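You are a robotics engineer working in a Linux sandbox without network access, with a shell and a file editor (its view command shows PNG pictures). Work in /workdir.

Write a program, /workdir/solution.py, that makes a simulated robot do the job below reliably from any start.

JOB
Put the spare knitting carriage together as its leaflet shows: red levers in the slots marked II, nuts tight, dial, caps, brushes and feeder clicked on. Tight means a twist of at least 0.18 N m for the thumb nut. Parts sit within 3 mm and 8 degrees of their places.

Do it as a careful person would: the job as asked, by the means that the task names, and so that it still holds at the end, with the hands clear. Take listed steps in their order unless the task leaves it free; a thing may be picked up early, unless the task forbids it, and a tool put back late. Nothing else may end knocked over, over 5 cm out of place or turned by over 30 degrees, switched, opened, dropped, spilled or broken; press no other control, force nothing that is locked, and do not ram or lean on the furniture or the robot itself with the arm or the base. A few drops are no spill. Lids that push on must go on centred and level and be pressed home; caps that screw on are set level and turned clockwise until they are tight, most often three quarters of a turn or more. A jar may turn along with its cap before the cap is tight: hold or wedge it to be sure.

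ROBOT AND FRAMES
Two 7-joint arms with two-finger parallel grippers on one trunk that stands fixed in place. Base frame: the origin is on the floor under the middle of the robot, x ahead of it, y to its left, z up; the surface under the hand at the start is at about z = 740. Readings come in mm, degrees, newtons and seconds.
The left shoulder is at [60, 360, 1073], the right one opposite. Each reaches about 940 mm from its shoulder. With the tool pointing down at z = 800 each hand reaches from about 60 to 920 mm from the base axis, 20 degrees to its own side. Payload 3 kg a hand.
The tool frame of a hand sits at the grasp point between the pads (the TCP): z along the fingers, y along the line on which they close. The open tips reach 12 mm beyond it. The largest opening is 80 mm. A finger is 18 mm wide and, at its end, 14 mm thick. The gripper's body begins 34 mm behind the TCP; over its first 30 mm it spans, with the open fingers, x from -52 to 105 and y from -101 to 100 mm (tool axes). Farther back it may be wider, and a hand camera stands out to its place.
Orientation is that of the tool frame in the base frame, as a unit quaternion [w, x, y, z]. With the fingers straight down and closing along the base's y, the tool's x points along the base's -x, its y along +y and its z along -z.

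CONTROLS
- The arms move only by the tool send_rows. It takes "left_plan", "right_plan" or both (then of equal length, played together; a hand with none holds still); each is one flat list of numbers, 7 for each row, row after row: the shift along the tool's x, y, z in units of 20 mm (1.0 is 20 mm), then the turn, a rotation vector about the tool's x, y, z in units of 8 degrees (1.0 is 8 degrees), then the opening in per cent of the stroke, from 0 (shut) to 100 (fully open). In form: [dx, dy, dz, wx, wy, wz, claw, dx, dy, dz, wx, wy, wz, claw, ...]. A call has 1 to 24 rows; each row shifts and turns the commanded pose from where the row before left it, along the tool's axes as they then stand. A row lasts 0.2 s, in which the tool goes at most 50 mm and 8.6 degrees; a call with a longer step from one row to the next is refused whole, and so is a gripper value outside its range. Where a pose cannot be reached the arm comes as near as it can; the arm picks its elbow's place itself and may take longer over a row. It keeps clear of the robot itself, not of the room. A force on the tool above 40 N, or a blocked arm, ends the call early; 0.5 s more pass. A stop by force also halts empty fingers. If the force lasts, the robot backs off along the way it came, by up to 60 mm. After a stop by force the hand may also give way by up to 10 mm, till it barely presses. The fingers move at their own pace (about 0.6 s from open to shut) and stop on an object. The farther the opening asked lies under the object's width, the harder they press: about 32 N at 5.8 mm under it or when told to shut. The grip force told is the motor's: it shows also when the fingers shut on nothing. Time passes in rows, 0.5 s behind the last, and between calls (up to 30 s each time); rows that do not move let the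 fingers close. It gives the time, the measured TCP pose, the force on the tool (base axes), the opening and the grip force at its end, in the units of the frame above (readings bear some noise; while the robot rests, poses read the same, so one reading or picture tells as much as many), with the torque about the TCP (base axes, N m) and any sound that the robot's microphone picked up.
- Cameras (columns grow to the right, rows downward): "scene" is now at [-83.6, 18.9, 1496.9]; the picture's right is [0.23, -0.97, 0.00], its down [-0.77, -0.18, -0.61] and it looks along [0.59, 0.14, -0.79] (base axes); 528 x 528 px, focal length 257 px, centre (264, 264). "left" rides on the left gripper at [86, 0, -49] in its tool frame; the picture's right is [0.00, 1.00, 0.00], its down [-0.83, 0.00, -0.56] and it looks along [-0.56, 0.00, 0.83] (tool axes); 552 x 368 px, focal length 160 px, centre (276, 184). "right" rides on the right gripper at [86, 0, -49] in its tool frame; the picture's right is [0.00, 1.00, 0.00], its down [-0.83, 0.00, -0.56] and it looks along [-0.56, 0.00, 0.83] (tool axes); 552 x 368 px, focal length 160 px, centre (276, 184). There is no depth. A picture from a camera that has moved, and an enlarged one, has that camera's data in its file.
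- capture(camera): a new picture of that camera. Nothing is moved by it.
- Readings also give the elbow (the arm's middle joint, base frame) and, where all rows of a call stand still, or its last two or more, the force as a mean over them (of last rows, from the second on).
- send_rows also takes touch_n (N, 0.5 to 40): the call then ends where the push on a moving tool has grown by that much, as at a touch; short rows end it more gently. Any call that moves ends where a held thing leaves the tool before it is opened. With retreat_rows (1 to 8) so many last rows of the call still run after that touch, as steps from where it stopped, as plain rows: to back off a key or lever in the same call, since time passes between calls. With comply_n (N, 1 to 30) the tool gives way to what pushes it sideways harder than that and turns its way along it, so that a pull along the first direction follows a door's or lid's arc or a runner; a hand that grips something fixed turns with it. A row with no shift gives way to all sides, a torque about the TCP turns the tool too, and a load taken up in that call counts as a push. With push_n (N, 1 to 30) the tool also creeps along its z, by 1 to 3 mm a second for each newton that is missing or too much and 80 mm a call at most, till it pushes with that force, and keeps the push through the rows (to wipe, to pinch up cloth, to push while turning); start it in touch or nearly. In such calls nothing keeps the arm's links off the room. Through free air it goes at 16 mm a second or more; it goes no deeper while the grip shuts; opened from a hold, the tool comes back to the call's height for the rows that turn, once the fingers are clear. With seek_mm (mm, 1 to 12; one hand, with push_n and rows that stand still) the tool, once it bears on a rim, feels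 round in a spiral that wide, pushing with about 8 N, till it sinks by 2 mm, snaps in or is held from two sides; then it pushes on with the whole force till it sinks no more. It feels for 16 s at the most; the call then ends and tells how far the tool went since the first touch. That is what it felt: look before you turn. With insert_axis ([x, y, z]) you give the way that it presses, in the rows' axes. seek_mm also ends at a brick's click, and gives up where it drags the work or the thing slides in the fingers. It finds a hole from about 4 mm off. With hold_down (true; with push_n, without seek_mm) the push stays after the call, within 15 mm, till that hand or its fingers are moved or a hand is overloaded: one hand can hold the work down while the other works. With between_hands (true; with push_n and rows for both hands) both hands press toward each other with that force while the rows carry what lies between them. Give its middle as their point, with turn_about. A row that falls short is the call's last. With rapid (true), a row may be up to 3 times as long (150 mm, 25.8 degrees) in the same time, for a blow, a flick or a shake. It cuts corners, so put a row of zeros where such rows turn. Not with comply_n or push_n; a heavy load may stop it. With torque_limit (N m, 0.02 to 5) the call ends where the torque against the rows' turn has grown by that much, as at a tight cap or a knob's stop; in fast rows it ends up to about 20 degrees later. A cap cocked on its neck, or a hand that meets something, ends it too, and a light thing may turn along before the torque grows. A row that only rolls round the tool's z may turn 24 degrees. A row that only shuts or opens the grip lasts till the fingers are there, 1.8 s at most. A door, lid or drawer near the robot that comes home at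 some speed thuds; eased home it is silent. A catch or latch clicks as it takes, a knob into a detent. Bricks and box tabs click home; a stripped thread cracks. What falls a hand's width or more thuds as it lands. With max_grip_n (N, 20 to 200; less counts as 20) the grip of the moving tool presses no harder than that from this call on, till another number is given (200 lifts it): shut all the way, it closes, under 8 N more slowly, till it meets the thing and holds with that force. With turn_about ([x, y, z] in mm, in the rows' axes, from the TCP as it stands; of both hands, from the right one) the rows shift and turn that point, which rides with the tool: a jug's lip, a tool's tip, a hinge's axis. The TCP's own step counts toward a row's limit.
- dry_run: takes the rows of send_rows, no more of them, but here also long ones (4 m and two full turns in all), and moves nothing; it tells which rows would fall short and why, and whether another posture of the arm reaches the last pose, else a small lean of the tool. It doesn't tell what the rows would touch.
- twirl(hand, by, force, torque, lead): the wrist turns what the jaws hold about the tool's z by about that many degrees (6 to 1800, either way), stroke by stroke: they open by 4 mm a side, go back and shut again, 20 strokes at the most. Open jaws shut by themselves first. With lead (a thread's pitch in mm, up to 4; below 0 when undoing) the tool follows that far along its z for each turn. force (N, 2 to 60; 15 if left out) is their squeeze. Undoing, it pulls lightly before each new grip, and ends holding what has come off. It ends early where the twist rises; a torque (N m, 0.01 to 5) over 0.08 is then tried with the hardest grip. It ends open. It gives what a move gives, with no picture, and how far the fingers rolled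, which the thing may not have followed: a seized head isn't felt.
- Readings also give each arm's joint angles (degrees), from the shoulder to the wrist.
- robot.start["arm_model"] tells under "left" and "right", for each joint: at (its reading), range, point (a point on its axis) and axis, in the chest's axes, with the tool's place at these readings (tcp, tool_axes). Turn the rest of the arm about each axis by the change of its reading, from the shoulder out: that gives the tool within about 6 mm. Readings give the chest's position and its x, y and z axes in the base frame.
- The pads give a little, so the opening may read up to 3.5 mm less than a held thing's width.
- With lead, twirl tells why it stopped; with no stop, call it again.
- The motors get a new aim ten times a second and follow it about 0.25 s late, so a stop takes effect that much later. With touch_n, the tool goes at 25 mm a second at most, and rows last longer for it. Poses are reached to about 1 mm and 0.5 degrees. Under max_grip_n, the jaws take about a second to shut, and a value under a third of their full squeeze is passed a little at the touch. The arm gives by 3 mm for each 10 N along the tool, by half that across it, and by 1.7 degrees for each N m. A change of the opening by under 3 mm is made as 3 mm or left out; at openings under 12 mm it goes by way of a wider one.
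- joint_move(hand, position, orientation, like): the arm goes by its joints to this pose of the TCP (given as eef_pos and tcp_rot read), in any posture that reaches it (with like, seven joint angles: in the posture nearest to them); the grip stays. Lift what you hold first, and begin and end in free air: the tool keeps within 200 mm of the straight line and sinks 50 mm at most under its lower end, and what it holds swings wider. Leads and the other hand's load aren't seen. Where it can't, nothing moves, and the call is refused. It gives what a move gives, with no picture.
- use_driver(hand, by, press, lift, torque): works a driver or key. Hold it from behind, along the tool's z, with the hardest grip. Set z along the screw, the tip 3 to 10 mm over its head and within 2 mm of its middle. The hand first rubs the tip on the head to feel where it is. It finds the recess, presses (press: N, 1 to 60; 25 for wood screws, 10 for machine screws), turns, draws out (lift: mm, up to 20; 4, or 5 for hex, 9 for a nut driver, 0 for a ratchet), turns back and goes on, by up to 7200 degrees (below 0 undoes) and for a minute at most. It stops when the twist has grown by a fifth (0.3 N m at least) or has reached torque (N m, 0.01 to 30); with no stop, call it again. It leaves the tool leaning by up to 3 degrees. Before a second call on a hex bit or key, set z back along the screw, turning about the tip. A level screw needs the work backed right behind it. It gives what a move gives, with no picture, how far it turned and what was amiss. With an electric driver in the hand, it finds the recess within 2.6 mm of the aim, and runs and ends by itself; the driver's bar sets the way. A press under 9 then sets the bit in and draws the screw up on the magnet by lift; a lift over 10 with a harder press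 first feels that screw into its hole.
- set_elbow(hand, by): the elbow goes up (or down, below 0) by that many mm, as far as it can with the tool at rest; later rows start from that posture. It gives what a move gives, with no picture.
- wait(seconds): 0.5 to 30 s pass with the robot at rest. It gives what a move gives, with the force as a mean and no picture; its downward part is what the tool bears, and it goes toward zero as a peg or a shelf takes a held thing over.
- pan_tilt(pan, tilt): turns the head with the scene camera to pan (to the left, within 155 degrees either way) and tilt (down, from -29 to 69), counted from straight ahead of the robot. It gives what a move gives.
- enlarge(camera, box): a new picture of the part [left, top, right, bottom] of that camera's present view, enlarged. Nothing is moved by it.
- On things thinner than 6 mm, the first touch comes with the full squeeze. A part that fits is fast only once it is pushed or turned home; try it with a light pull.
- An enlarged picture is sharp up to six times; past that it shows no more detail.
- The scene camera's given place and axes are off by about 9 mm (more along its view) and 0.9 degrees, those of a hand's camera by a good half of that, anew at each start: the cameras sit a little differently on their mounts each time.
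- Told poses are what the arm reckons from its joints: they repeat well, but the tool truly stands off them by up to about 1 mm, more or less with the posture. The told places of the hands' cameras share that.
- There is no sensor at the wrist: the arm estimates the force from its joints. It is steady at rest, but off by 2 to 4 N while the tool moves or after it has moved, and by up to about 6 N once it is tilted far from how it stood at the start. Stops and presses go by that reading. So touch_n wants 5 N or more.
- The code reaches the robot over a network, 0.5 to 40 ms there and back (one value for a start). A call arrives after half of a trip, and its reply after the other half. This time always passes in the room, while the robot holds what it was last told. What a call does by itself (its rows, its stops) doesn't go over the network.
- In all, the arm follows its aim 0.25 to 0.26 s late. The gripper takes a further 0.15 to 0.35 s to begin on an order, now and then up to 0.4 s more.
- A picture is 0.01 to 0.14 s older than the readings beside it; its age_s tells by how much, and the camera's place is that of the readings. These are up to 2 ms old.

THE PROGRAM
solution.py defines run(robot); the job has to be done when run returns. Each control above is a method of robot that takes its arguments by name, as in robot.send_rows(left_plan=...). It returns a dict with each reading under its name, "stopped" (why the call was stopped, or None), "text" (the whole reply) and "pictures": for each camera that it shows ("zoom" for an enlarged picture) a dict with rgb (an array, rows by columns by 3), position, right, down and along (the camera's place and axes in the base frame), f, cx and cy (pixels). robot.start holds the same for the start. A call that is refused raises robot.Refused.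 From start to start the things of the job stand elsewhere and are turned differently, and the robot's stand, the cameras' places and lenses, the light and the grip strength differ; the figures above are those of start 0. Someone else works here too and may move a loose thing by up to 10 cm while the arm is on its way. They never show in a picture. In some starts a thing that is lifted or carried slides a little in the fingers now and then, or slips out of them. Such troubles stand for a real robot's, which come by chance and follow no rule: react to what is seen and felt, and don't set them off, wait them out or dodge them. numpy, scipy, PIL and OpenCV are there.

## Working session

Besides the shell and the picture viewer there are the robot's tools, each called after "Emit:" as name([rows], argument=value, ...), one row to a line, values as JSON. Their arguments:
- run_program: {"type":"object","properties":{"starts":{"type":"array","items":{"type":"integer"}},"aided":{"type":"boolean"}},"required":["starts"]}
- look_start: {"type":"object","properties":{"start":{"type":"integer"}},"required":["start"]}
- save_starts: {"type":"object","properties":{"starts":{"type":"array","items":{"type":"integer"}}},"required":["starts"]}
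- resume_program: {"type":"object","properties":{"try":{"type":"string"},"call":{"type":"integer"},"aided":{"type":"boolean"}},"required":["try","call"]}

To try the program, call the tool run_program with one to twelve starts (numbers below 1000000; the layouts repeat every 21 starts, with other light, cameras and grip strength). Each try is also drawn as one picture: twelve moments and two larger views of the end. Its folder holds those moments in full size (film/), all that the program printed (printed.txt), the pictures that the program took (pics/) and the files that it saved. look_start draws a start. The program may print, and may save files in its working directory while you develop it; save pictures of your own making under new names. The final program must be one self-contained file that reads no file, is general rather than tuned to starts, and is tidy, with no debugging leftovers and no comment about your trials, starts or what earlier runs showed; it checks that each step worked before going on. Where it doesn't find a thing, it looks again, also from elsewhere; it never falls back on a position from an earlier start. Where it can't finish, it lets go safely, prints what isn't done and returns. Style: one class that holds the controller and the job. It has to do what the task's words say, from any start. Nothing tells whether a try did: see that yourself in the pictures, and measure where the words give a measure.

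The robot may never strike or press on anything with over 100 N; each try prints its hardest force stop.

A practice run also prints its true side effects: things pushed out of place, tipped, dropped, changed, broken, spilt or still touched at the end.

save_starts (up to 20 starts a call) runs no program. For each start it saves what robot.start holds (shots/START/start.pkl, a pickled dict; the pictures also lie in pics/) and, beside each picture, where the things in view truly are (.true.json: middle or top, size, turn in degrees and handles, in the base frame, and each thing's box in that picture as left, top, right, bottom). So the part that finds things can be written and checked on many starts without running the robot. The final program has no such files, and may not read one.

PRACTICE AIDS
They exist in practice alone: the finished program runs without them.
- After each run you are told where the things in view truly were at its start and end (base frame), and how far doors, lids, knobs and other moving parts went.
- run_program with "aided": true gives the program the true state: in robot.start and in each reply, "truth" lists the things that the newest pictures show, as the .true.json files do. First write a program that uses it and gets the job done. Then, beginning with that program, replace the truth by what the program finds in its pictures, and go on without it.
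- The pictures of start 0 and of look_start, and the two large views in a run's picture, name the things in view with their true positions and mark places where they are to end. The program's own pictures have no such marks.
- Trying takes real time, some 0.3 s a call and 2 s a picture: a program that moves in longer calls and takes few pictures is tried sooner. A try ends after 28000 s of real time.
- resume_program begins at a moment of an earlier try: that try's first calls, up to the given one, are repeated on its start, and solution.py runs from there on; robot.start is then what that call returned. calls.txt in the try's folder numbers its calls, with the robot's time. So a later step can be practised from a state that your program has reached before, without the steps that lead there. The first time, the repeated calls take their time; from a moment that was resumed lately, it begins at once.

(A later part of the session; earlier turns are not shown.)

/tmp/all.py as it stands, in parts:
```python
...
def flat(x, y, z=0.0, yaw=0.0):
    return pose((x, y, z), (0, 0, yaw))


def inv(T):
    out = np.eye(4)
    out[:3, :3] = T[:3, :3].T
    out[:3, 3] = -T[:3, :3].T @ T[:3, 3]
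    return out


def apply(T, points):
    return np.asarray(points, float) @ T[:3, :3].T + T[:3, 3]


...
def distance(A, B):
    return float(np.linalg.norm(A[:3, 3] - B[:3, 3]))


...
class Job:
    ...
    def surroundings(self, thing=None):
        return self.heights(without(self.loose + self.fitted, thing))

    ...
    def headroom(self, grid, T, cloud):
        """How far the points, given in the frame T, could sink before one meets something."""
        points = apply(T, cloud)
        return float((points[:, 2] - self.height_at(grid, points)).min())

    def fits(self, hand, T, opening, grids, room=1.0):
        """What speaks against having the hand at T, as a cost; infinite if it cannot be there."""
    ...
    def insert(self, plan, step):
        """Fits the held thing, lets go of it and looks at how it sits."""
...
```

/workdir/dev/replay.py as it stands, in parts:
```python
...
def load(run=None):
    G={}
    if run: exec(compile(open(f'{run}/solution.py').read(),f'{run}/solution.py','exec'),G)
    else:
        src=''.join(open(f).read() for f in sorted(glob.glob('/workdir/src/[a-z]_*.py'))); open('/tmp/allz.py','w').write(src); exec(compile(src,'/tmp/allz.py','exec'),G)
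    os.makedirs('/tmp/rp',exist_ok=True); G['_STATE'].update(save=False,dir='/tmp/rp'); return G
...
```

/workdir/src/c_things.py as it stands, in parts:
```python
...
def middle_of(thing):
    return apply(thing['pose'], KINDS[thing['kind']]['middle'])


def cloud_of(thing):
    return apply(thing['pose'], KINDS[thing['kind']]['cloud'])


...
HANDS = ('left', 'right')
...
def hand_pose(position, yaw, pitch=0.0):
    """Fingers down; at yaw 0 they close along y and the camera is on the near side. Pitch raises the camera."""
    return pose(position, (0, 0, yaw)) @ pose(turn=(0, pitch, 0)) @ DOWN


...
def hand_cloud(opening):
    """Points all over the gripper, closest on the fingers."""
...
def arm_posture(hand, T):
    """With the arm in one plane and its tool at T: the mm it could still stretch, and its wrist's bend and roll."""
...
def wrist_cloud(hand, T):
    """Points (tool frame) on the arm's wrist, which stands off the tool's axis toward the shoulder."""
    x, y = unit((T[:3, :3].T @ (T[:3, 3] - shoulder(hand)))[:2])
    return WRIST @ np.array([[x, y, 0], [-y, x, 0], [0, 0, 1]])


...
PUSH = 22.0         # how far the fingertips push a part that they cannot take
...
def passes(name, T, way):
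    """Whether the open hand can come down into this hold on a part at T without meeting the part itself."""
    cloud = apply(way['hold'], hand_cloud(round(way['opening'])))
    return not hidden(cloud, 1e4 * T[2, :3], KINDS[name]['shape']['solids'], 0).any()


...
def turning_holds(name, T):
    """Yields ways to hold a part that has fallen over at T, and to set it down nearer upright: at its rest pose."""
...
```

View /tmp/m.png

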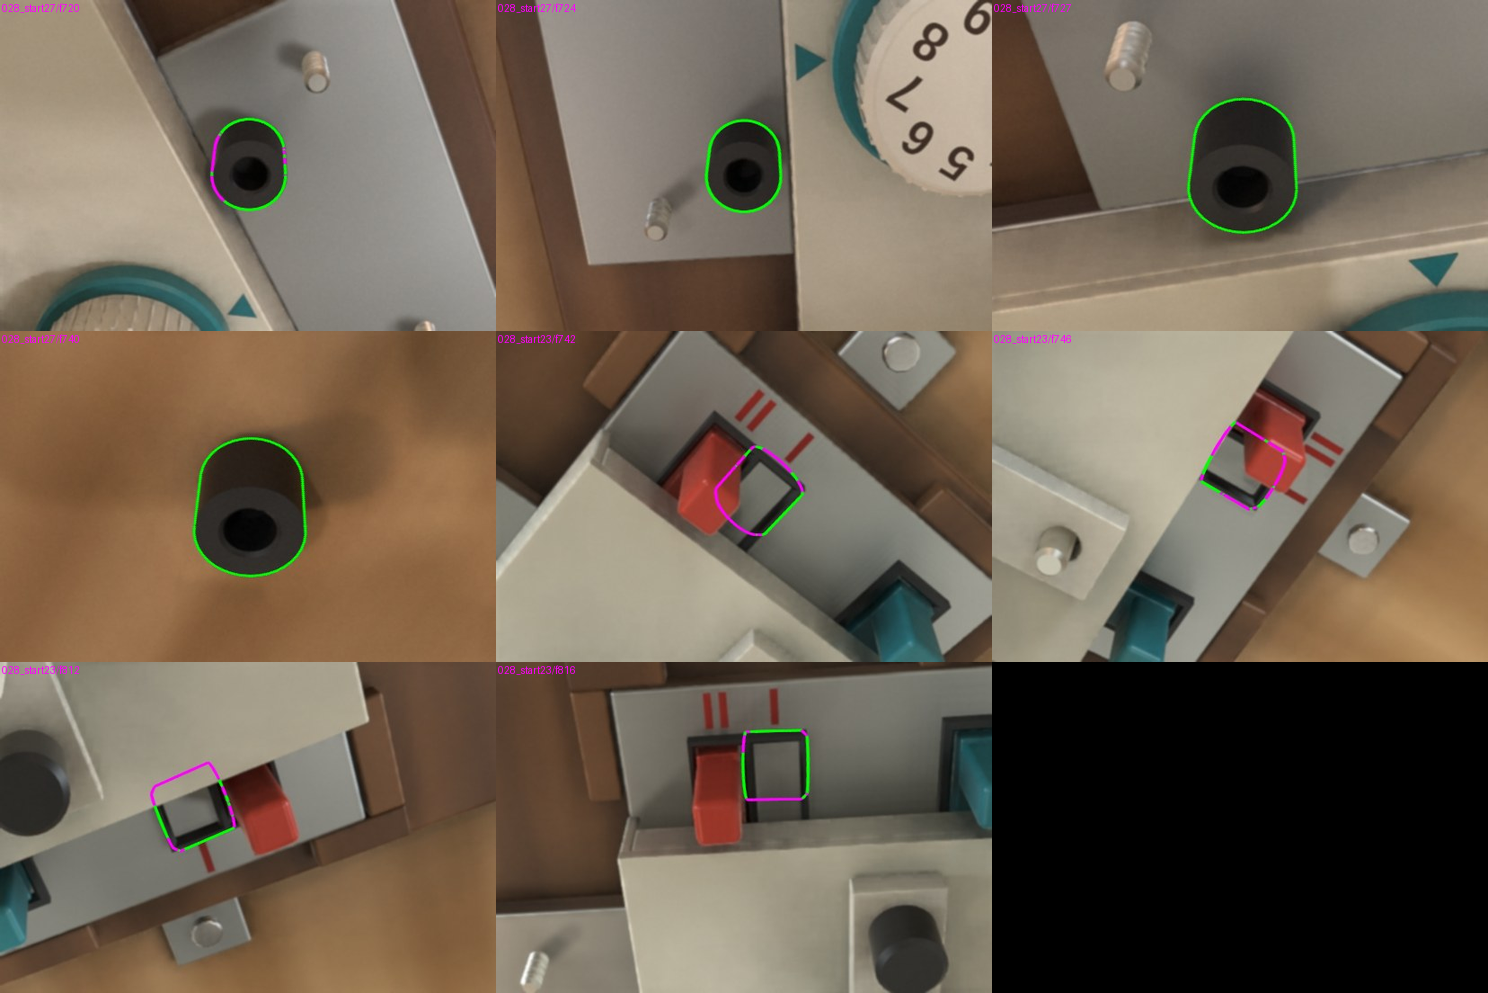

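```bash
cd /workdir; grep -h LOCATED runs/02[1-8]_*/notes.txt | awk '{for(i=1;i<=NF;i++) if($i=="tilt") print $(i-1), $4, $5}' | sort -n | head -24 | tr '\n' ';'; echo; for s in 30; do echo == $s; grep -E "MOVE|INJECT|TROUBLE|LOCATED|PUSH|LOST|bad grasp" runs/028_start$s/notes.txt | cut -c1-190 | awk '/MOVE 3/{f=1} f' | head -42; done
```

```text
0.52 cap 0.52;0.54 cap 0.54;0.74 handle 0.74;0.75 handle 0.75;0.78 tripper 0.78;0.79 handle 0.79;0.79 hold lever;0.80 handle 0.80;0.80 nut 0.80;0.80 slip lever;0.81 cover 0.81;0.81 cover 0.81;0.81 cover 0.81;0.81 handle 0.81;0.81 sinker plate;0.82 handle 0.82;0.82 handle 0.82;0.82 hold lever;0.82 slip lever;0.82 slip lever;0.82 slip lever;0.83 handle 0.83;0.83 handle 0.83;0.83 handle 0.83;
== 30
219  432s MOVE 3 hold lever fit left cost 0.92 [0 0 0] from [468.61 246.80 740.40] to [630.71 338.56 762.40] tilts 0.01 0.01
230  445s INJECT hold lever at [-48.00 76.65 87.39] pitch -6.88
250  476s LOCATED hold lever 0.95 tilt 151.31 yaw 115.87 [592.55 339.23 764.18]
250  476s PUSH hold lever left located True cost 77.89 [612.69 314.63 794.55] [580.94 336.21 794.55] up [-0.43 -0.21 -0.88]
273  547s LOCATED hold lever 0.94 tilt 151.43 yaw 128.95 [582.08 342.42 764.18]
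273  547s PUSH hold lever left located True cost 79.36 [612.90 320.88 794.52] [577.02 334.67 794.52] up [-0.37 -0.30 -0.88]
294  613s LOCATED hold lever 0.93 tilt 140.27 yaw 141.37 [562.71 346.21 761.28]
294  613s PUSH hold lever left located True cost 78.35 [534.94 311.26 793.35] [560.88 343.95 793.35] up [-0.40 -0.50 -0.77]
315  666s LOCATED hold lever 0.90 tilt 139.94 yaw 142.14 [572.72 359.13 761.22]
315  666s PUSH hold lever left located True cost 78.81 [563.70 316.66 793.33] [568.79 355.75 793.33] up [-0.39 -0.51 -0.77]
338  721s LOCATED hold lever 0.92 tilt 119.44 yaw 173.12 [572.02 379.04 754.19]
338  721s PUSH hold lever left located True cost 72.88 [586.54 346.62 786.84] [569.66 383.82 786.84] up [-0.08 -0.87 -0.49]
359  783s LOCATED hold lever 0.91 tilt 119.57 yaw 174.75 [564.88 398.28 754.17]
375  824s LOCATED stitch cam 0.98 tilt 1.92 yaw -0.01 [632.63 286.86 770.34]
375  824s MOVE 3 hold lever fit left cost 1.94 [0 0 0] from [333.00 39.78 740.40] to [630.71 338.56 762.40] tilts 0.01 0.01
394  858s PUSH hold lever left located True cost 74.73 [583.19 361.03 786.84] [564.93 397.56 786.84] up [-0.05 -0.87 -0.49]
415  898s LOCATED hold lever 0.95 tilt 140.11 yaw 173.83 [555.68 428.46 746.28]
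415  898s MOVE 4 hold lever fetch left cost 87.99 [0.00 48.00 -92.11 66.15 14.00] from [556.77 438.66 758.56] to [596.71 460.90 762.56] tilts 140.11 92.11
444  962s LOCATED hold lever 0.87 tilt 139.90 yaw 173.32 [593.95 449.46 746.33]
444  962s MOVE 4 hold lever fetch left cost 81.79 [30.00 -28.00 81.90 45.03 14.00] from [595.03 459.71 758.57] to [637.42 483.91 761.70] tilts 139.90 81.90
472 1020s LOCATED hold lever 0.92 tilt 92.46 yaw 155.74 [645.90 450.68 746.69]
472 1020s PUSH hold lever left located True cost 67.03 [671.84 470.49 758.84] [650.75 455.30 758.84] up [0.91 -0.41 -0.04]
494 1074s LOCATED hold lever 0.93 tilt 92.10 yaw 156.75 [643.29 450.43 746.52]
494 1074s PUSH hold lever left located True cost 71.92 [671.50 450.15 758.52] [645.69 447.08 758.52] up [0.92 -0.39 -0.04]
516 1129s LOCATED hold lever 0.92 tilt 92.32 yaw 149.26 [638.37 444.21 746.47]
516 1129s MOVE 4 hold lever fetch left cost 79.60 [0.00 -28.00 64.32 55.47 14.00] from [624.63 452.39 747.12] to [582.61 452.37 744.92] tilts 92.32 64.32
546 1192s LOCATED hold lever 0.94 tilt 0.82 yaw 0.09 [628.92 338.76 778.63]
546 1192s MOVE 4 hold lever fetch left cost 22.97 [0 0 16] from [629.09 338.61 762.63] to [595.00 445.00 740.39] tilts 0.82 0.00
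565 1242s LOCATED hold lever 0.93 tilt 88.61 yaw 144.98 [595.27 443.21 746.33]
565 1242s MOVE 4 hold lever fetch left cost 63.72 [15.00 -28.00 45.61 24.56 14.00] from [582.17 452.39 745.95] to [635.64 476.56 743.98] tilts 88.61 45.61
593 1304s LOCATED hold lever 0.94 tilt 92.42 yaw 144.85 [652.26 465.30 746.53]
593 1304s MOVE 4 hold lever fetch left cost 78.95 [15.00 -28.00 49.42 26.51 14.00] from [639.19 474.50 747.21] to [585.06 452.00 744.21] tilts 92.42 49.42
625 1369s LOCATED hold lever 0.92 tilt 92.18 yaw 150.56 [598.58 444.00 746.42]
625 1369s MOVE 4 hold lever fetch left cost 68.12 [30.00 -28.00 34.18 13.07 14.00] from [584.66 451.87 747.03] to [637.17 474.42 743.21] tilts 92.18 34.18
653 1429s LOCATED hold lever 0.94 tilt 92.74 yaw 144.74 [650.77 465.28 746.64]
653 1429s MOVE 4 hold lever fetch left cost 79.21 [15.00 -28.00 49.74 26.79 14.00] from [637.72 474.50 747.41] to [585.03 452.05 744.23] tilts 92.74 49.74
685 1496s LOCATED hold lever 0.93 tilt 92.55 yaw 141.59 [600.30 439.66 746.61]
685 1496s MOVE 4 hold lever fetch left cost 68.13 [30.00 -28.00 34.55 13.08 14.00] from [587.78 449.59 747.32] to [637.89 475.64 743.24] tilts 92.55 34.55
714 1555s LOCATED hold lever 0.93 tilt 92.75 yaw 136.00 [651.95 464.42 746.55]
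714 1555s MOVE 4 hold lever fetch left cost 77.35 [15.00 -28.00 49.75 26.80 14.00] from [640.46 475.53 747.32] to [586.22 453.48 744.23] tilts 92.75 49.75
745 1619s LOCATED hold lever 0.92 tilt 92.96 yaw 134.62 [599.75 438.95 746.64]
745 1619s MOVE 4 hold lever fetch left cost 71.91 [0.00 -28.00 64.96 55.35 14.00] from [588.53 450.32 747.46] to [634.82 480.32 744.94] tilts 92.96 64.96
```

```bash
cd /workdir; for s in 34; do echo == $s; grep -E "base \[|MOVE|INJECT|TROUBLE|LOCATED|PUSH|LOST|bad grasp" runs/028_start$s/notes.txt | cut -c1-190 | head -14; done; grep -E "INJECT|TROUBLE|LOCATED|PUSH|LOST|bad grasp" runs/028_start28/notes.txt | cut -c1-130 | grep -v "LOCATED.*tilt [0-3]\.[0-9]* " | head -60; cat src/a_geom.py | sed -n 95,214p
```

```text
== 34
 44   64s base [638.52 300.59 761.35] 0.33 leaflet [152.77 -41.06 -22.01] 3.28
 44   64s MOVE 0 stitch cam fit left cost 1.16 [0 0 0] from [532.84 55.39 739.35] to [632.32 336.56 761.35] tilts 0.01 0.02
 67  132s MOVE 1 stitch cam fit left cost 14.78 [8 0 0] from [747.35 -68.32 739.36] to [633.18 264.79 761.36] tilts 0.01 0.02
 86  159s MOVE 2 raising cam fit left cost 22.05 [0 0 0] from [765.64 6.14 739.35] to [692.52 300.97 761.34] tilts 0.00 0.02
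 97  175s INJECT raising cam at [63.91 -37.55 75.66] pitch 22.24
115  205s LOCATED raising cam 0.90 tilt 90.27 yaw 167.28 [772.39 226.37 752.73]
115  205s PUSH raising cam left located True cost 95.68 [764.03 180.21 771.85] [773.11 220.40 771.85] up [0.98 -0.22 -0.00]
136  257s LOCATED raising cam 0.99 tilt 90.16 yaw 172.19 [775.62 247.71 752.38]
136  257s TROUBLE fit a raising cam - the fingers cannot get at the raising cam
150  296s LOCATED raising cam 0.99 tilt 90.15 yaw 172.20 [775.92 247.69 752.39]
150  296s TROUBLE fit a raising cam - the fingers cannot get at the raising cam
164  336s LOCATED raising cam 0.99 tilt 90.16 yaw 172.23 [775.78 247.66 752.41]
164  336s TROUBLE fit a raising cam - the fingers cannot get at the raising cam
178  374s LOCATED raising cam 0.99 tilt 90.18 yaw 172.18 [775.89 247.72 752.41]
204  390s INJECT raising cam at [20.66 11.49 93.16] pitch 8.46
296  558s INJECT hold lever at [-31.26 85.01 100.94] pitch -14.95
314  586s LOCATED hold lever 0.87 tilt 87.26 yaw -178.15 [541.10 346.97 747.64]
378  718s LOCATED hold lever 0.87 tilt 89.06 yaw 95.25 [597.43 332.60 746.78]
449  853s LOCATED hold lever 0.90 tilt 92.49 yaw -126.30 [561.54 26.61 776.19]
449  853s PUSH hold lever left located True cost 65.75 [556.97 55.39 804.66] [573.45 11.06 804.66] up [-0.77 0.64 -0.04]
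476  927s LOCATED hold lever 0.79 tilt 90.56 yaw 2.74 [551.23 -36.68 746.41]
507 1011s INJECT brush at [-129.81 -233.70 42.44] pitch -17.18
558 1094s LOCATED hold lever 0.94 tilt 87.24 yaw -0.94 [586.30 -80.34 747.07]
649 1260s INJECT slip lever at [70.36 -196.80 65.97] pitch -19.51
671 1300s LOCATED slip lever 0.90 tilt 89.83 yaw 79.59 [734.89 -47.95 748.02]
704 1378s LOCATED slip lever 0.92 tilt 91.56 yaw 44.69 [705.09 -99.53 748.14]
738 1453s LOCATED slip lever 0.88 tilt 90.03 yaw 43.94 [674.22 -78.38 747.92]
773 1530s LOCATED slip lever 0.90 tilt 92.06 yaw 46.16 [630.19 -72.94 748.44]
809 1608s LOCATED slip lever 0.90 tilt 91.17 yaw 46.92 [706.29 -95.79 748.23]
843 1682s LOCATED slip lever 0.92 tilt 91.38 yaw 45.96 [650.42 -76.22 748.14]
879 1762s LOCATED slip lever 0.95 tilt 91.26 yaw 13.03 [705.10 -104.16 748.12]
911 1838s LOCATED slip lever 0.91 tilt 90.84 yaw 97.31 [669.55 -69.26 748.00]
942 1914s LOCATED slip lever 0.93 tilt 90.88 yaw 100.63 [696.63 -91.65 748.06]
1001 2036s INJECT cover at [34.30 18.54 121.46] pitch -18.39
1019 2069s LOCATED cover 0.81 tilt 11.64 yaw -2.42 [646.10 168.67 804.20]
1093 2228s LOCATED hold lever 0.86 tilt 90.23 yaw 53.99 [690.18 336.56 746.41]
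1093 2228s TROUBLE misplaced hold lever [69.41 111.42 -16.28] 90.23
1122 2293s LOCATED hold lever 0.91 tilt 90.72 yaw 85.28 [594.67 335.52 746.50]
1181 2427s INJECT hold lever at [-124.08 98.97 65.13] pitch 9.13
1199 2459s LOCATED hold lever 0.89 tilt 90.55 yaw -174.06 [410.71 268.74 746.60]
1284 2613s TROUBLE fit a tripper - the tripper sits badly in the fingers
1303 2645s INJECT tripper at [64.54 -54.10 81.56] pitch -13.24
1323 2675s LOCATED tripper 0.78 tilt 27.04 yaw 5.56 [761.72 72.08 749.00]
1353 2754s LOCATED tripper 0.96 tilt 179.58 yaw 5.14 [682.36 -109.45 749.19]
1382 2826s LOCATED tripper 0.95 tilt 90.24 yaw 10.04 [644.66 -81.81 749.78]
1502 3054s INJECT handle at [44.49 171.35 136.75] pitch 10.61
1520 3091s LOCATED handle 0.79 tilt 107.39 yaw 157.70 [673.43 335.57 759.72]
1548 3154s LOCATED handle 0.83 tilt 93.70 yaw -167.21 [619.98 413.41 751.71]
1609 3266s INJECT cap at [-81.10 -46.31 89.54] pitch 22.95
1628 3298s LOCATED cap 0.93 tilt 86.56 yaw -51.09 [474.15 203.93 750.21]
1639 3322s INJECT cap at [-21.89 40.98 82.45] pitch 1.65
1811 3611s INJECT nut at [-67.19 -60.95 84.74] pitch 6.31
1846 3689s LOST nut [567.63 108.91 837.22]
1910 3849s LOCATED nut 0.86 tilt 90.84 yaw -124.08 [327.70 51.39 753.83]
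1920 3878s INJECT nut at [-280.71 -84.66 31.91] pitch -23.66
1947 3922s LOCATED nut 0.85 tilt 90.16 yaw -120.92 [392.70 118.28 753.77]


def grown(outline, by):
    """A counter-clockwise outline with all its sides moved outward."""
    along = unit(np.roll(outline, -1, 0) - outline)
    out = np.stack([along[:, 1], -along[:, 0]], 1)
    before = np.roll(out, 1, 0)
    return outline + by * (out + before) / (1 + (out * before).sum(1, keepdims=True))


def ring(outline, z):
    return np.column_stack([outline, np.full(len(outline), float(z))])


def loft(rings, creases=True, solid=True, polarity=0):
    """A surface through a stack of rings: its edges, and its faces if it is a convex solid.

    Edges show where they form the contour; sharp ones also as creases. A polarity of 1 says that the
    surface is darker than what lies beside it.
    """
    rings = np.asarray(rings, float)
    nxt = np.roll(rings, -1, 1)
    side = unit(np.cross(nxt[1:] - rings[:-1], rings[1:] - nxt[:-1]))
    axis = unit(np.cross(rings[0, 1] - rings[0, 0], rings[0, 2] - rings[0, 1]))
    cap = np.broadcast_to(axis, side[:1].shape)
    top = cap if solid else -cap
    a = np.concatenate([rings, rings[:-1]]).reshape(-1, 3)
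    b = np.concatenate([nxt, rings[1:]]).reshape(-1, 3)
    n1 = np.concatenate([-cap, side, np.roll(side, 1, 1)]).reshape(-1, 3)
    n2 = np.concatenate([side, top, side]).reshape(-1, 3)
    solids = []
    if solid:
        normals = np.concatenate([side.reshape(-1, 3), [-axis, axis]])
        points = np.concatenate([rings[:-1].reshape(-1, 3), [rings[0, 0], rings[-1, 0]]])
        solids = [dict(normals=normals, offsets=(normals * points).sum(1), corners=rings.reshape(-1, 3))]
    return dict(a=a, b=b, n1=n1, n2=n2, sharp=creases & ((n1 * n2).sum(1) < 0.85),
                polarity=np.full(len(a), polarity), solids=solids)


def prism(outline, z0, z1, **style):
    return loft([ring(outline, z0), ring(outline, z1)], **style)


def block(outline, z0, z1, bevel, **style):
    """A prism with rounded-off edges."""
    edge = unit(np.roll(outline, -1, 0) - outline)
    cut, inner = (np.stack([corners - by * np.roll(edge, 1, 0), corners + by * edge], 1).reshape(-1, 2)
                  for corners, by in ((outline, bevel), (grown(outline, -0.8 * bevel), bevel / 2)))
    return loft([ring(inner, z0), ring(cut, z0 + bevel), ring(cut, z1 - bevel), ring(inner, z1)],
                **{'creases': False, **style})


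def lathe(profile, x=0.0, y=0.0, sides=36, **style):
    return loft([ring(circle(r, x, y, sides), z) for r, z in profile], **style)


def rim(inner, width, z0, z1, lead=0.01, depth=0.01, **style):
    """The wall round a pocket, with a lead-in at its inner edge."""
    outer = grown(inner, width)
    return loft([ring(outer, z0), ring(outer, z1), ring(grown(inner, lead), z1), ring(inner, z1 - depth),
                 ring(inner, z0)], solid=False, **style)


def mark(outline, z):
    """A line on a level face, such as the mouth of a hole."""
    a = ring(outline, z)
    up = np.tile([0.0, 0.0, 1.0], (len(a), 1))
    return dict(a=a, b=np.roll(a, -1, 0), n1=up, n2=up, sharp=np.ones(len(a), bool),
                polarity=np.zeros(len(a), int), solids=[])


def join(*shapes):
    out = {key: np.concatenate([s[key] for s in shapes]) for key in shapes[0] if key != 'solids'}
    out['solids'] = [solid for s in shapes for solid in s['solids']]
    return out


def without_edges(shape, unwanted):
    """A shape without those edges for whose two ends unwanted(a, b) holds."""
    keep = ~unwanted(shape['a'].T, shape['b'].T)
    return dict(shape, **{key: shape[key][keep] for key in shape if key != 'solids'})


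def moved(shape, T):
    R = T[:3, :3]
    solids = [dict(normals=s['normals'] @ R.T, offsets=s['offsets'] + s['normals'] @ R.T @ T[:3, 3],
                   corners=apply(T, s['corners'])) for s in shape['solids']]
    return dict(shape, a=apply(T, shape['a']), b=apply(T, shape['b']), n1=shape['n1'] @ R.T,
                n2=shape['n2'] @ R.T, solids=solids)


def hidden(points, eye, solids, margin):
    """Which points have one of the solids, grown by the margin, between them and the eye."""
    out = np.zeros(len(points), bool)
    for solid in solids:
        start = points @ solid['normals'].T - solid['offsets'] - margin
        end = solid['normals'] @ eye - solid['offsets'] - margin
        with np.errstate(divide='ignore', invalid='ignore'):
            cross = start / (start - end)
        enter = np.where(start > 0, np.where(end < 0, cross, 2.0), 0.0).max(1)
        leave = np.where((start <= 0) & (end > 0), cross, 1.0).min(1)
        out |= enter < leave
    return out


def visible_edges(shape, eye, count):
    """Up to count points on the edges that the eye sees, as edge numbers and fractions, and which are contour."""
    a, b = shape['a'], shape['b']
    front1 = ((eye - a) * shape['n1']).sum(1) > 0
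    front2 = ((eye - a) * shape['n2']).sum(1) > 0
    contour = front1 != front2
    edges = np.flatnonzero(contour | (shape['sharp'] & front1))
    seen_length = np.linalg.norm(np.cross(b[edges] - a[edges], unit(eye - a[edges])), axis=1)
    ends = np.cumsum(seen_length)
    at = (np.arange(count) + 0.5) * ends[-1] / count
    k = np.searchsorted(ends, at)
    edges, fraction = edges[k], 1 - (ends[k] - at) / seen_length[k]
    points = a[edges] + fraction[:, None] * (b[edges] - a[edges])
    keep = ~hidden(points + 0.3 * unit(eye - points), eye, shape['solids'], -0.03)
    return edges[keep], fraction[keep], contour[edges[keep]]
```

```bash
cd /workdir; cat dev/lib.py; cat /tmp/t.py; ls runs/028_start34/state1[3-5]*; cat > /tmp/d34.py <<'E'
import sys, pickle; sys.path.insert(0,'/workdir/dev')
from replay import load
G=load(); globals().update(G)
j=Job.__new__(Job); vars(j).update(pickle.load(open('/workdir/runs/028_start34/state136.pkl','rb')))
t=[t for t in j.loose if t['kind']=='raising cam'][0]
print(np.round(inv(j.base)@t['pose'],2), np.round(inv(j.base)@j.leaflet,1)[:3,3], j.shunned)
grids=j.surroundings(t)
for w in turning_holds(t['kind'], t['pose']):
    for hand in HANDS:
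        T=t['pose']@w['hold']
        print(np.round(w['angles'],1), w['width'], hand, j.fits(hand,T,w['opening'],grids), round(j.headroom(grids[0],T,hand_cloud(round(w['opening']))),1), round(j.headroom(grids[1],T,wrist_cloud(hand,T))), np.round(arm_posture(hand,T)), passes(t['kind'],t['pose'],w)) if hand=='left' else 0
print([(o['kind'], np.round(apply(inv(j.base),middle_of(o)))) for o in j.loose if distance(o['pose'],t['pose'])<200])
E
python3 /tmp/d34.py
```

```text
import sys, json, glob, time, types, pickle
import numpy as np, cv2
np.set_printoptions(precision=2, suppress=True, linewidth=170)
_src=''.join(open(_f).read() for _f in sorted(glob.glob('/workdir/src/[a-y]_*.py'))); open('/tmp/all.py','w').write(_src)
exec(compile(_src,'/tmp/all.py','exec'))
def note(*a): print(*a)
def pic(fn):
    j=json.load(open(fn+'.json')); j['rgb']=cv2.imread(fn+'.png')[...,::-1].copy(); return j
def truth(n):
    out=[]
    for f in glob.glob(f'/workdir/shots/{n}/pics/*.true.json'):
        for t in json.load(open(f))['things']:
            if not any(o['name']==t['name'] and np.linalg.norm(np.subtract(o['centre'],t['centre']))<3 for o in out): out.append(t)
    return out
def draw(im,view,shape,T,col=None,count=200,z=1):
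    s=edge_samples(view,shape,T,count)
    for (u,v),sh in zip(s['uv'],s['shown']):
        if sh: cv2.circle(im,(int((u*z-.5)*8),int((v*z-.5)*8)),5,col or (0,255,0),-1,cv2.LINE_AA,3)
    return im
def img(view,z=1): return cv2.resize(np.clip(view['rgb'],0,255).astype(np.uint8),None,fx=z,fy=z)
def label(im,t,p=(3,12),col=(255,0,255)): cv2.putText(im,t,(int(p[0]),int(p[1])),0,.42,col,1,cv2.LINE_AA); return im
def sheet(ims,cols,fn='/tmp/m.png',scale=1):
    h=max(i.shape[0] for i in ims); w=max(i.shape[1] for i in ims); M=np.zeros((h*((len(ims)+cols-1)//cols),w*cols,3),np.uint8)
    for k,i in enumerate(ims): M[k//cols*h:k//cols*h+i.shape[0],k%cols*w:k%cols*w+i.shape[1]]=i
    if scale!=1: M=cv2.resize(M,None,fx=scale,fy=scale,interpolation=cv2.INTER_AREA)
    cv2.imwrite(fn,M[...,::-1])
import sys; sys.path.insert(0,'/workdir/dev')
from lib import *
for name in KINDS:
    for T in resting(name)[1:]:
        t0=time.time(); hs=sorted([h for h in turning_holds(name,T) if passes(name,T,h)],key=cost_of)
        print(name, round(tilt_of(T)), 'up', T[2,:3], len(hs), round(time.time()-t0,1), [(round(h['cost']),h['width'],tuple(round(float(a)) for a in h['angles'])) for h in hs[::3][:3]])
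runs/028_start34/state136.pkl
runs/028_start34/state150.pkl
[[  0.    -0.14   0.99 129.33]
 [ -0.    -0.99  -0.14 -52.74]
 [  1.     0.    -0.    -8.92]
 [  0.     0.     0.     1.  ]] [152.7 -41.2 -22. ] [('left', array([[ -0.98,   0.22,   0.  , 764.03],
       [  0.22,   0.98,   0.  , 180.21],
       [  0.  ,   0.  ,  -1.  , 771.85],
       [  0.  ,   0.  ,   0.  ,   1.  ]]))]
[('raising cam', array([137., -54.,  -9.])), ('cap', array([  19., -182.,  -14.]))]
```

```bash
cd /workdir; cat >> /tmp/d34.py <<'E'
thing=t; self=j
cloud, up = cloud_of(thing), thing['pose'][:3, 2]
before, after = self.surroundings(), self.surroundings(thing)
for turn in range(0,360,30):
    depth=6
    frame = flat(0, 0, max(cloud[:, 2].max() - depth, cloud[:, 2].min() + 2), turn + np.degrees(np.arctan2(-up[1], -up[0])))
    way, points = frame[:3, 0], apply(inv(frame), cloud)
    met = points[points[:, 2] > -1]
    out=[]
    for (yaw, half) in ((0, 9), (90, 15), (180, 9), (270, 15)):
        start, end = (frame @ hand_pose((x - half, met[:, 1].mean(), 12), yaw) for x in (points[:, 0].min() - 4, met[:, 0].min() + PUSH))
        out.append([round(j.headroom(g[k],T,c)) for T,g in ((start,before),(end,after)) for k,c in ((0,hand_cloud(0)),(1,wrist_cloud('left',T)))])
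    print(turn, np.round(way,1), out)
E
python3 /tmp/d34.py | tail -12; python3 /tmp/t.py
```

```text
0 [-1.   0.1  0. ] [[-142, 128, -97, 120], [-150, 128, -99, 128], [-40, 128, 10, 120], [-150, 128, -99, 128]]
30 [-0.9 -0.4  0. ] [[-164, 128, -102, 128], [-167, 148, -105, 128], [-57, 128, -1, 128], [-167, 148, -105, 128]]
60 [-0.6 -0.8  0. ] [[-121, 128, -76, 128], [-116, 128, -65, 128], [-121, 128, -76, 128], [-131, 128, -85, 128]]
90 [-0.1 -1.   0. ] [[-116, 128, -105, 128], [-23, 128, -6, 128], [-116, 128, -105, 128], [-125, 128, -114, 128]]
120 [ 0.4 -0.9  0. ] [[-76, 120, -99, 128], [15, 120, -1, 120], [-76, 120, -99, 128], [-80, 120, -102, 120]]
150 [ 0.8 -0.6  0. ] [[-9, 120, -54, 128], [-14, 120, -65, 120], [-29, 120, -74, 128], [-14, 120, -65, 120]]
180 [ 1.  -0.1  0. ] [[20, 120, -12, 128], [-48, 120, -99, 128], [-69, 120, -114, 128], [-48, 120, -99, 128]]
210 [0.9 0.4 0. ] [[-2, 128, -1, 128], [-26, 128, -88, 120], [-46, 128, -102, 128], [-26, 128, -88, 120]]
240 [0.6 0.8 0. ] [[-20, 120, -71, 128], [-18, 148, -69, 120], [-20, 120, -71, 128], [-2, 148, -48, 120]]
270 [0.1 1.  0. ] [[-88, 157, -105, 128], [-97, 157, -108, 128], [-88, 157, -105, 128], [10, 157, -1, 128]]
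300 [-0.4  0.9  0. ] [[-127, 128, -99, 128], [-136, 128, -114, 157], [-127, 128, -99, 128], [-29, 128, -12, 157]]
330 [-0.8  0.6  0. ] [[-119, 128, -74, 128], [-127, 148, -76, 128], [-99, 128, -54, 128], [-127, 148, -76, 128]]
stitch cam 180 up [ 0.  0. -1.] 138 0.7 [(28, 37.5, (-28, 48, -104, 33, 14)), (29, 28, (-28, 48, -104, 33, 14)), (31, 37.5, (-28, 48, -104, 33, 8))]
stitch cam 90 up [-0.34  0.94  0.  ] 0 0.0 []
stitch cam 90 up [-0.34 -0.94  0.  ] 0 0.0 []
stitch cam 90 up [1. 0. 0.] 12 0.1 [(45, 37.5, (0, 48, -42, 13, 14)), (55, 37.5, (0, -28, 62, 13, 14)), (69, 37.5, (0, 0, -90, 13, 14))]
stitch cam 90 up [-1.  0.  0.] 39 0.2 [(27, 37.5, (48, -28, 14, 52, 14)), (31, 37.5, (-28, 48, -14, 51, 8)), (33, 37.5, (48, -28, 14, 52, 26))]
raising cam 180 up [ 0.  0. -1.] 138 0.7 [(28, 55, (-28, 48, -104, 33, 14)), (29, 26, (-28, 48, -104, 33, 14)), (31, 55, (-28, 48, -104, 33, 8))]
raising cam 90 up [1. 0. 0.] 0 0.0 []
raising cam 90 up [-1.  0.  0.] 39 0.2 [(27, 55, (48, -28, 14, 52, 14)), (30, 55, (-28, 48, -14, 51, 8)), (33, 55, (48, -28, 14, 52, 26))]
hold lever 90 up [1. 0. 0.] 39 0.3 [(34, 12, (-28, 48, -14, 13, 14)), (38, 12, (48, -28, 14, 10, 8)), (40, 12, (-28, 48, -14, 13, 26))]
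hold lever 90 up [-1.  0.  0.] 39 0.3 [(34, 12, (-28, 48, -14, 13, 14)), (38, 12, (48, -28, 14, 10, 8)), (40, 12, (-28, 48, -14, 13, 26))]
hold lever 140 up [ 0.    0.64 -0.77] 39 0.3 [(56, 11, (48, -28, 64, 56, 14)), (59, 11, (-28, 48, -64, 51, 8)), (62, 11, (48, -28, 64, 56, 26))]
hold lever 92 up [ 0.   -1.   -0.04] 39 0.3 [(33, 11, (-28, 48, -16, 21, 14)), (37, 11, (48, -28, 16, 16, 8)), (39, 11, (-28, 48, -16, 21, 26))]
hold lever 129 up [ 0.   -0.78 -0.62] 24 0.3 [(50, 11, (-28, 48, -53, 56, 14)), (53, 11, (48, -28, 53, 56, 8)), (56, 11, (-28, 48, -53, 56, 26))]
slip lever 140 up [ 0.    0.64 -0.77] 39 0.3 [(55, 14, (48, -28, 64, 56, 14)), (58, 14, (-28, 48, -64, 51, 8)), (61, 14, (48, -28, 64, 56, 26))]
slip lever 90 up [1. 0. 0.] 39 0.3 [(32, 12, (-28, 48, -14, 21, 14)), (36, 12, (48, -28, 14, 16, 8)), (38, 12, (-28, 48, -14, 21, 26))]
slip lever 90 up [-1.  0.  0.] 39 0.3 [(32, 12, (-28, 48, -14, 21, 14)), (36, 12, (48, -28, 14, 16, 8)), (38, 12, (-28, 48, -14, 21, 26))]
slip lever 92 up [ 0.   -1.   -0.04] 39 0.4 [(33, 14, (-28, 48, -16, 21, 14)), (36, 14, (48, -28, 16, 16, 8)), (39, 14, (-28, 48, -16, 21, 26))]
slip lever 129 up [ 0.   -0.78 -0.62] 24 0.3 [(49, 14, (-28, 48, -53, 56, 14)), (52, 14, (48, -28, 53, 56, 8)), (55, 14, (-28, 48, -53, 56, 26))]
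cover 168 up [ 0.21  0.   -0.98] 0 0.1 []
tripper 29 up [-0.48  0.    0.88] 39 0.3 [(22, 18, (30, -28, 0, 53, 14)), (22, 18, (-22, 44, 0, 51, 14)), (22, 18, (-12, 48, 0, 51, 14))]
tripper 90 up [-0.41 -0.91 -0.  ] 0 0.0 []
tripper 90 up [-0.41  0.91 -0.  ] 0 0.0 []
tripper 169 up [-0.18  0.   -0.98] 138 0.9 [(24, 18, (-28, 48, -93, 54, 14)), (27, 18, (48, -28, 93, 53, 8)), (30, 18, (-28, 48, -93, 54, 26))]
tripper 90 up [1. 0. 0.] 39 0.3 [(29, 18, (-28, 48, -14, 39, 14)), (33, 18, (48, -28, 14, 31, 8)), (35, 18, (-28, 48, -14, 39, 26))]
ring 180 up [ 0.  0. -1.] 864 10.0 [(33, 52, (-28, 48, -104, 9, 14)), (33, 52, (-28, 48, -104, 9, 14)), (33, 52, (-28, 48, -104, 9, 14))]
dial 180 up [ 0.  0. -1.] 864 10.9 [(28, 44, (-28, 48, -104, 41, 14)), (28, 44, (-28, 48, -104, 41, 14)), (28, 44, (-28, 48, -104, 41, 14))]
handle 95 up [-1.    0.   -0.09] 150 2.2 [(31, 46, (-28, 48, -19, 21, 14)), (32, 46, (48, -28, 19, 19, 14)), (34, 10.4, (48, -28, 19, 49, 14))]
cap 180 up [ 0.  0. -1.] 864 12.0 [(30, 18, (48, -28, 104, 32, 14)), (30, 18, (48, -28, 104, 32, 14)), (30, 18, (48, -28, 104, 32, 14))]
cap 90 up [0.71 0.71 0.  ] 39 0.8 [(30, 18, (-28, 48, -14, 35, 14)), (33, 18, (48, -28, 14, 30, 8)), (36, 18, (-28, 48, -14, 35, 26))]
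cap 135 up [-0.64 -0.3  -0.71] 39 0.9 [(51, 18, (-28, 48, -59, 51, 14)), (54, 18, (48, -28, 59, 50, 8)), (57, 18, (-28, 48, -59, 51, 26))]
sinker plate 176 up [ 0.07  0.   -1.  ] 0 5.7 []
nut 180 up [ 0.  0. -1.] 864 11.1 [(28, 26, (48, -28, 104, 44, 14)), (28, 26, (48, -28, 104, 44, 14)), (28, 26, (48, -28, 104, 44, 14))]
nut 54 up [-0.34  0.74  0.58] 39 0.5 [(21, 26, (-22, 44, 0, 57, 14)), (21, 26, (48, -28, 0, 55, 14)), (21, 26, (-28, 48, 0, 55, 14))]
nut 90 up [-0.09  1.   -0.  ] 39 0.5 [(28, 26, (-28, 48, -14, 59, 14)), (31, 26, (48, -28, 14, 58, 8)), (34, 26, (-28, 48, -14, 59, 26))]
feeder 90 up [-0.26 -0.97 -0.  ] 39 0.6 [(29, 20, (-28, 48, -14, 48, 14)), (32, 20, (48, -28, 14, 39, 8)), (35, 20, (-28, 48, -14, 48, 26))]
feeder 180 up [ 0.  0. -1.] 864 12.1 [(29, 20, (48, -28, 104, 59, 14)), (29, 20, (48, -28, 104, 59, 14)), (29, 20, (48, -28, 104, 59, 14))]
brush 180 up [ 0.  0. -1.] 0 0.4 []
brush 123 up [ 0.76 -0.36 -0.54] 14 0.5 [(53, 16, (-28, 48, -47, 23, 26)), (62, 16, (0, 48, -75, 19, 14)), (68, 16, (0, 48, -75, 19, 26))]
```

```bash
cd /workdir; cp -r src dev/src_v5; sed -n 1,94p src/a_geom.py; cat dev/ed.py
```

```text
import collections
import contextlib
import functools
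import itertools

import cv2
import numpy as np
from scipy.spatial import ConvexHull
from scipy.spatial.transform import Rotation


# ---------------------------------------------------------------- poses (4 x 4 matrices, mm and degrees)

def pose(position=(0, 0, 0), turn=(0, 0, 0)):
    """A pose from a position and a rotation vector."""
    T = np.eye(4)
    T[:3, :3] = Rotation.from_rotvec(turn, degrees=True).as_matrix()
    T[:3, 3] = position
    return T


def flat(x, y, z=0.0, yaw=0.0):
    return pose((x, y, z), (0, 0, yaw))


def inv(T):
    out = np.eye(4)
    out[:3, :3] = T[:3, :3].T
    out[:3, 3] = -T[:3, :3].T @ T[:3, 3]
    return out


def apply(T, points):
    return np.asarray(points, float) @ T[:3, :3].T + T[:3, 3]


def turn_of(T):
    return Rotation.from_matrix(T[:3, :3]).as_rotvec(degrees=True)


def yaw_of(T):
    return float(np.degrees(np.arctan2(-T[0, 1], T[1, 1])))


def tilt_of(T):
    return float(np.degrees(np.arccos(np.clip(T[2, 2], -1, 1))))


def wrap(angle):
    return (angle + 180.0) % 360.0 - 180.0


def unit(v):
    v = np.asarray(v, float)
    return v / np.maximum(np.linalg.norm(v, axis=-1, keepdims=True), 1e-9)


def lifted(T, dz):
    return pose((0, 0, dz)) @ T


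def nudged(T, change):
    """T shifted by the first three numbers and turned about its origin by the last three, in its parent's axes."""
    out = pose(turn=change[3:6]) @ T
    out[:3, 3] = T[:3, 3] + change[:3]
    return out


def turned_about(point, turn):
    return pose(point, turn) @ pose(-np.asarray(point, float))


def between(A, B, share):
    step = inv(A) @ B
    return A @ pose(share * step[:3, 3], share * turn_of(step))


def distance(A, B):
    return float(np.linalg.norm(A[:3, 3] - B[:3, 3]))


def angle_between(A, B):
    return float(np.degrees(np.arccos(np.clip(((A[:3, :3] * B[:3, :3]).sum() - 1) / 2, -1, 1))))


# ---------------------------------------------------------------- shapes

def rect(x0, x1, y0, y1):
    return np.array([[x0, y0], [x1, y0], [x1, y1], [x0, y1]], float)


def circle(radius, x=0.0, y=0.0, sides=36):
    a = np.arange(sides) * 2 * np.pi / sides
    return np.stack([x + radius * np.cos(a), y + radius * np.sin(a)], 1)
def sub(fn, old, new):
    fn={'A':'a_geom','B':'b_vision','C':'c_things','D':'d_job','E':'e_job','Z':'z_dev'}[fn]; fn=f'/workdir/src/{fn}.py'
    s=open(fn).read(); assert s.count(old)==1, (fn, old[:70], s.count(old)); open(fn,'w').write(s.replace(old,new))
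```

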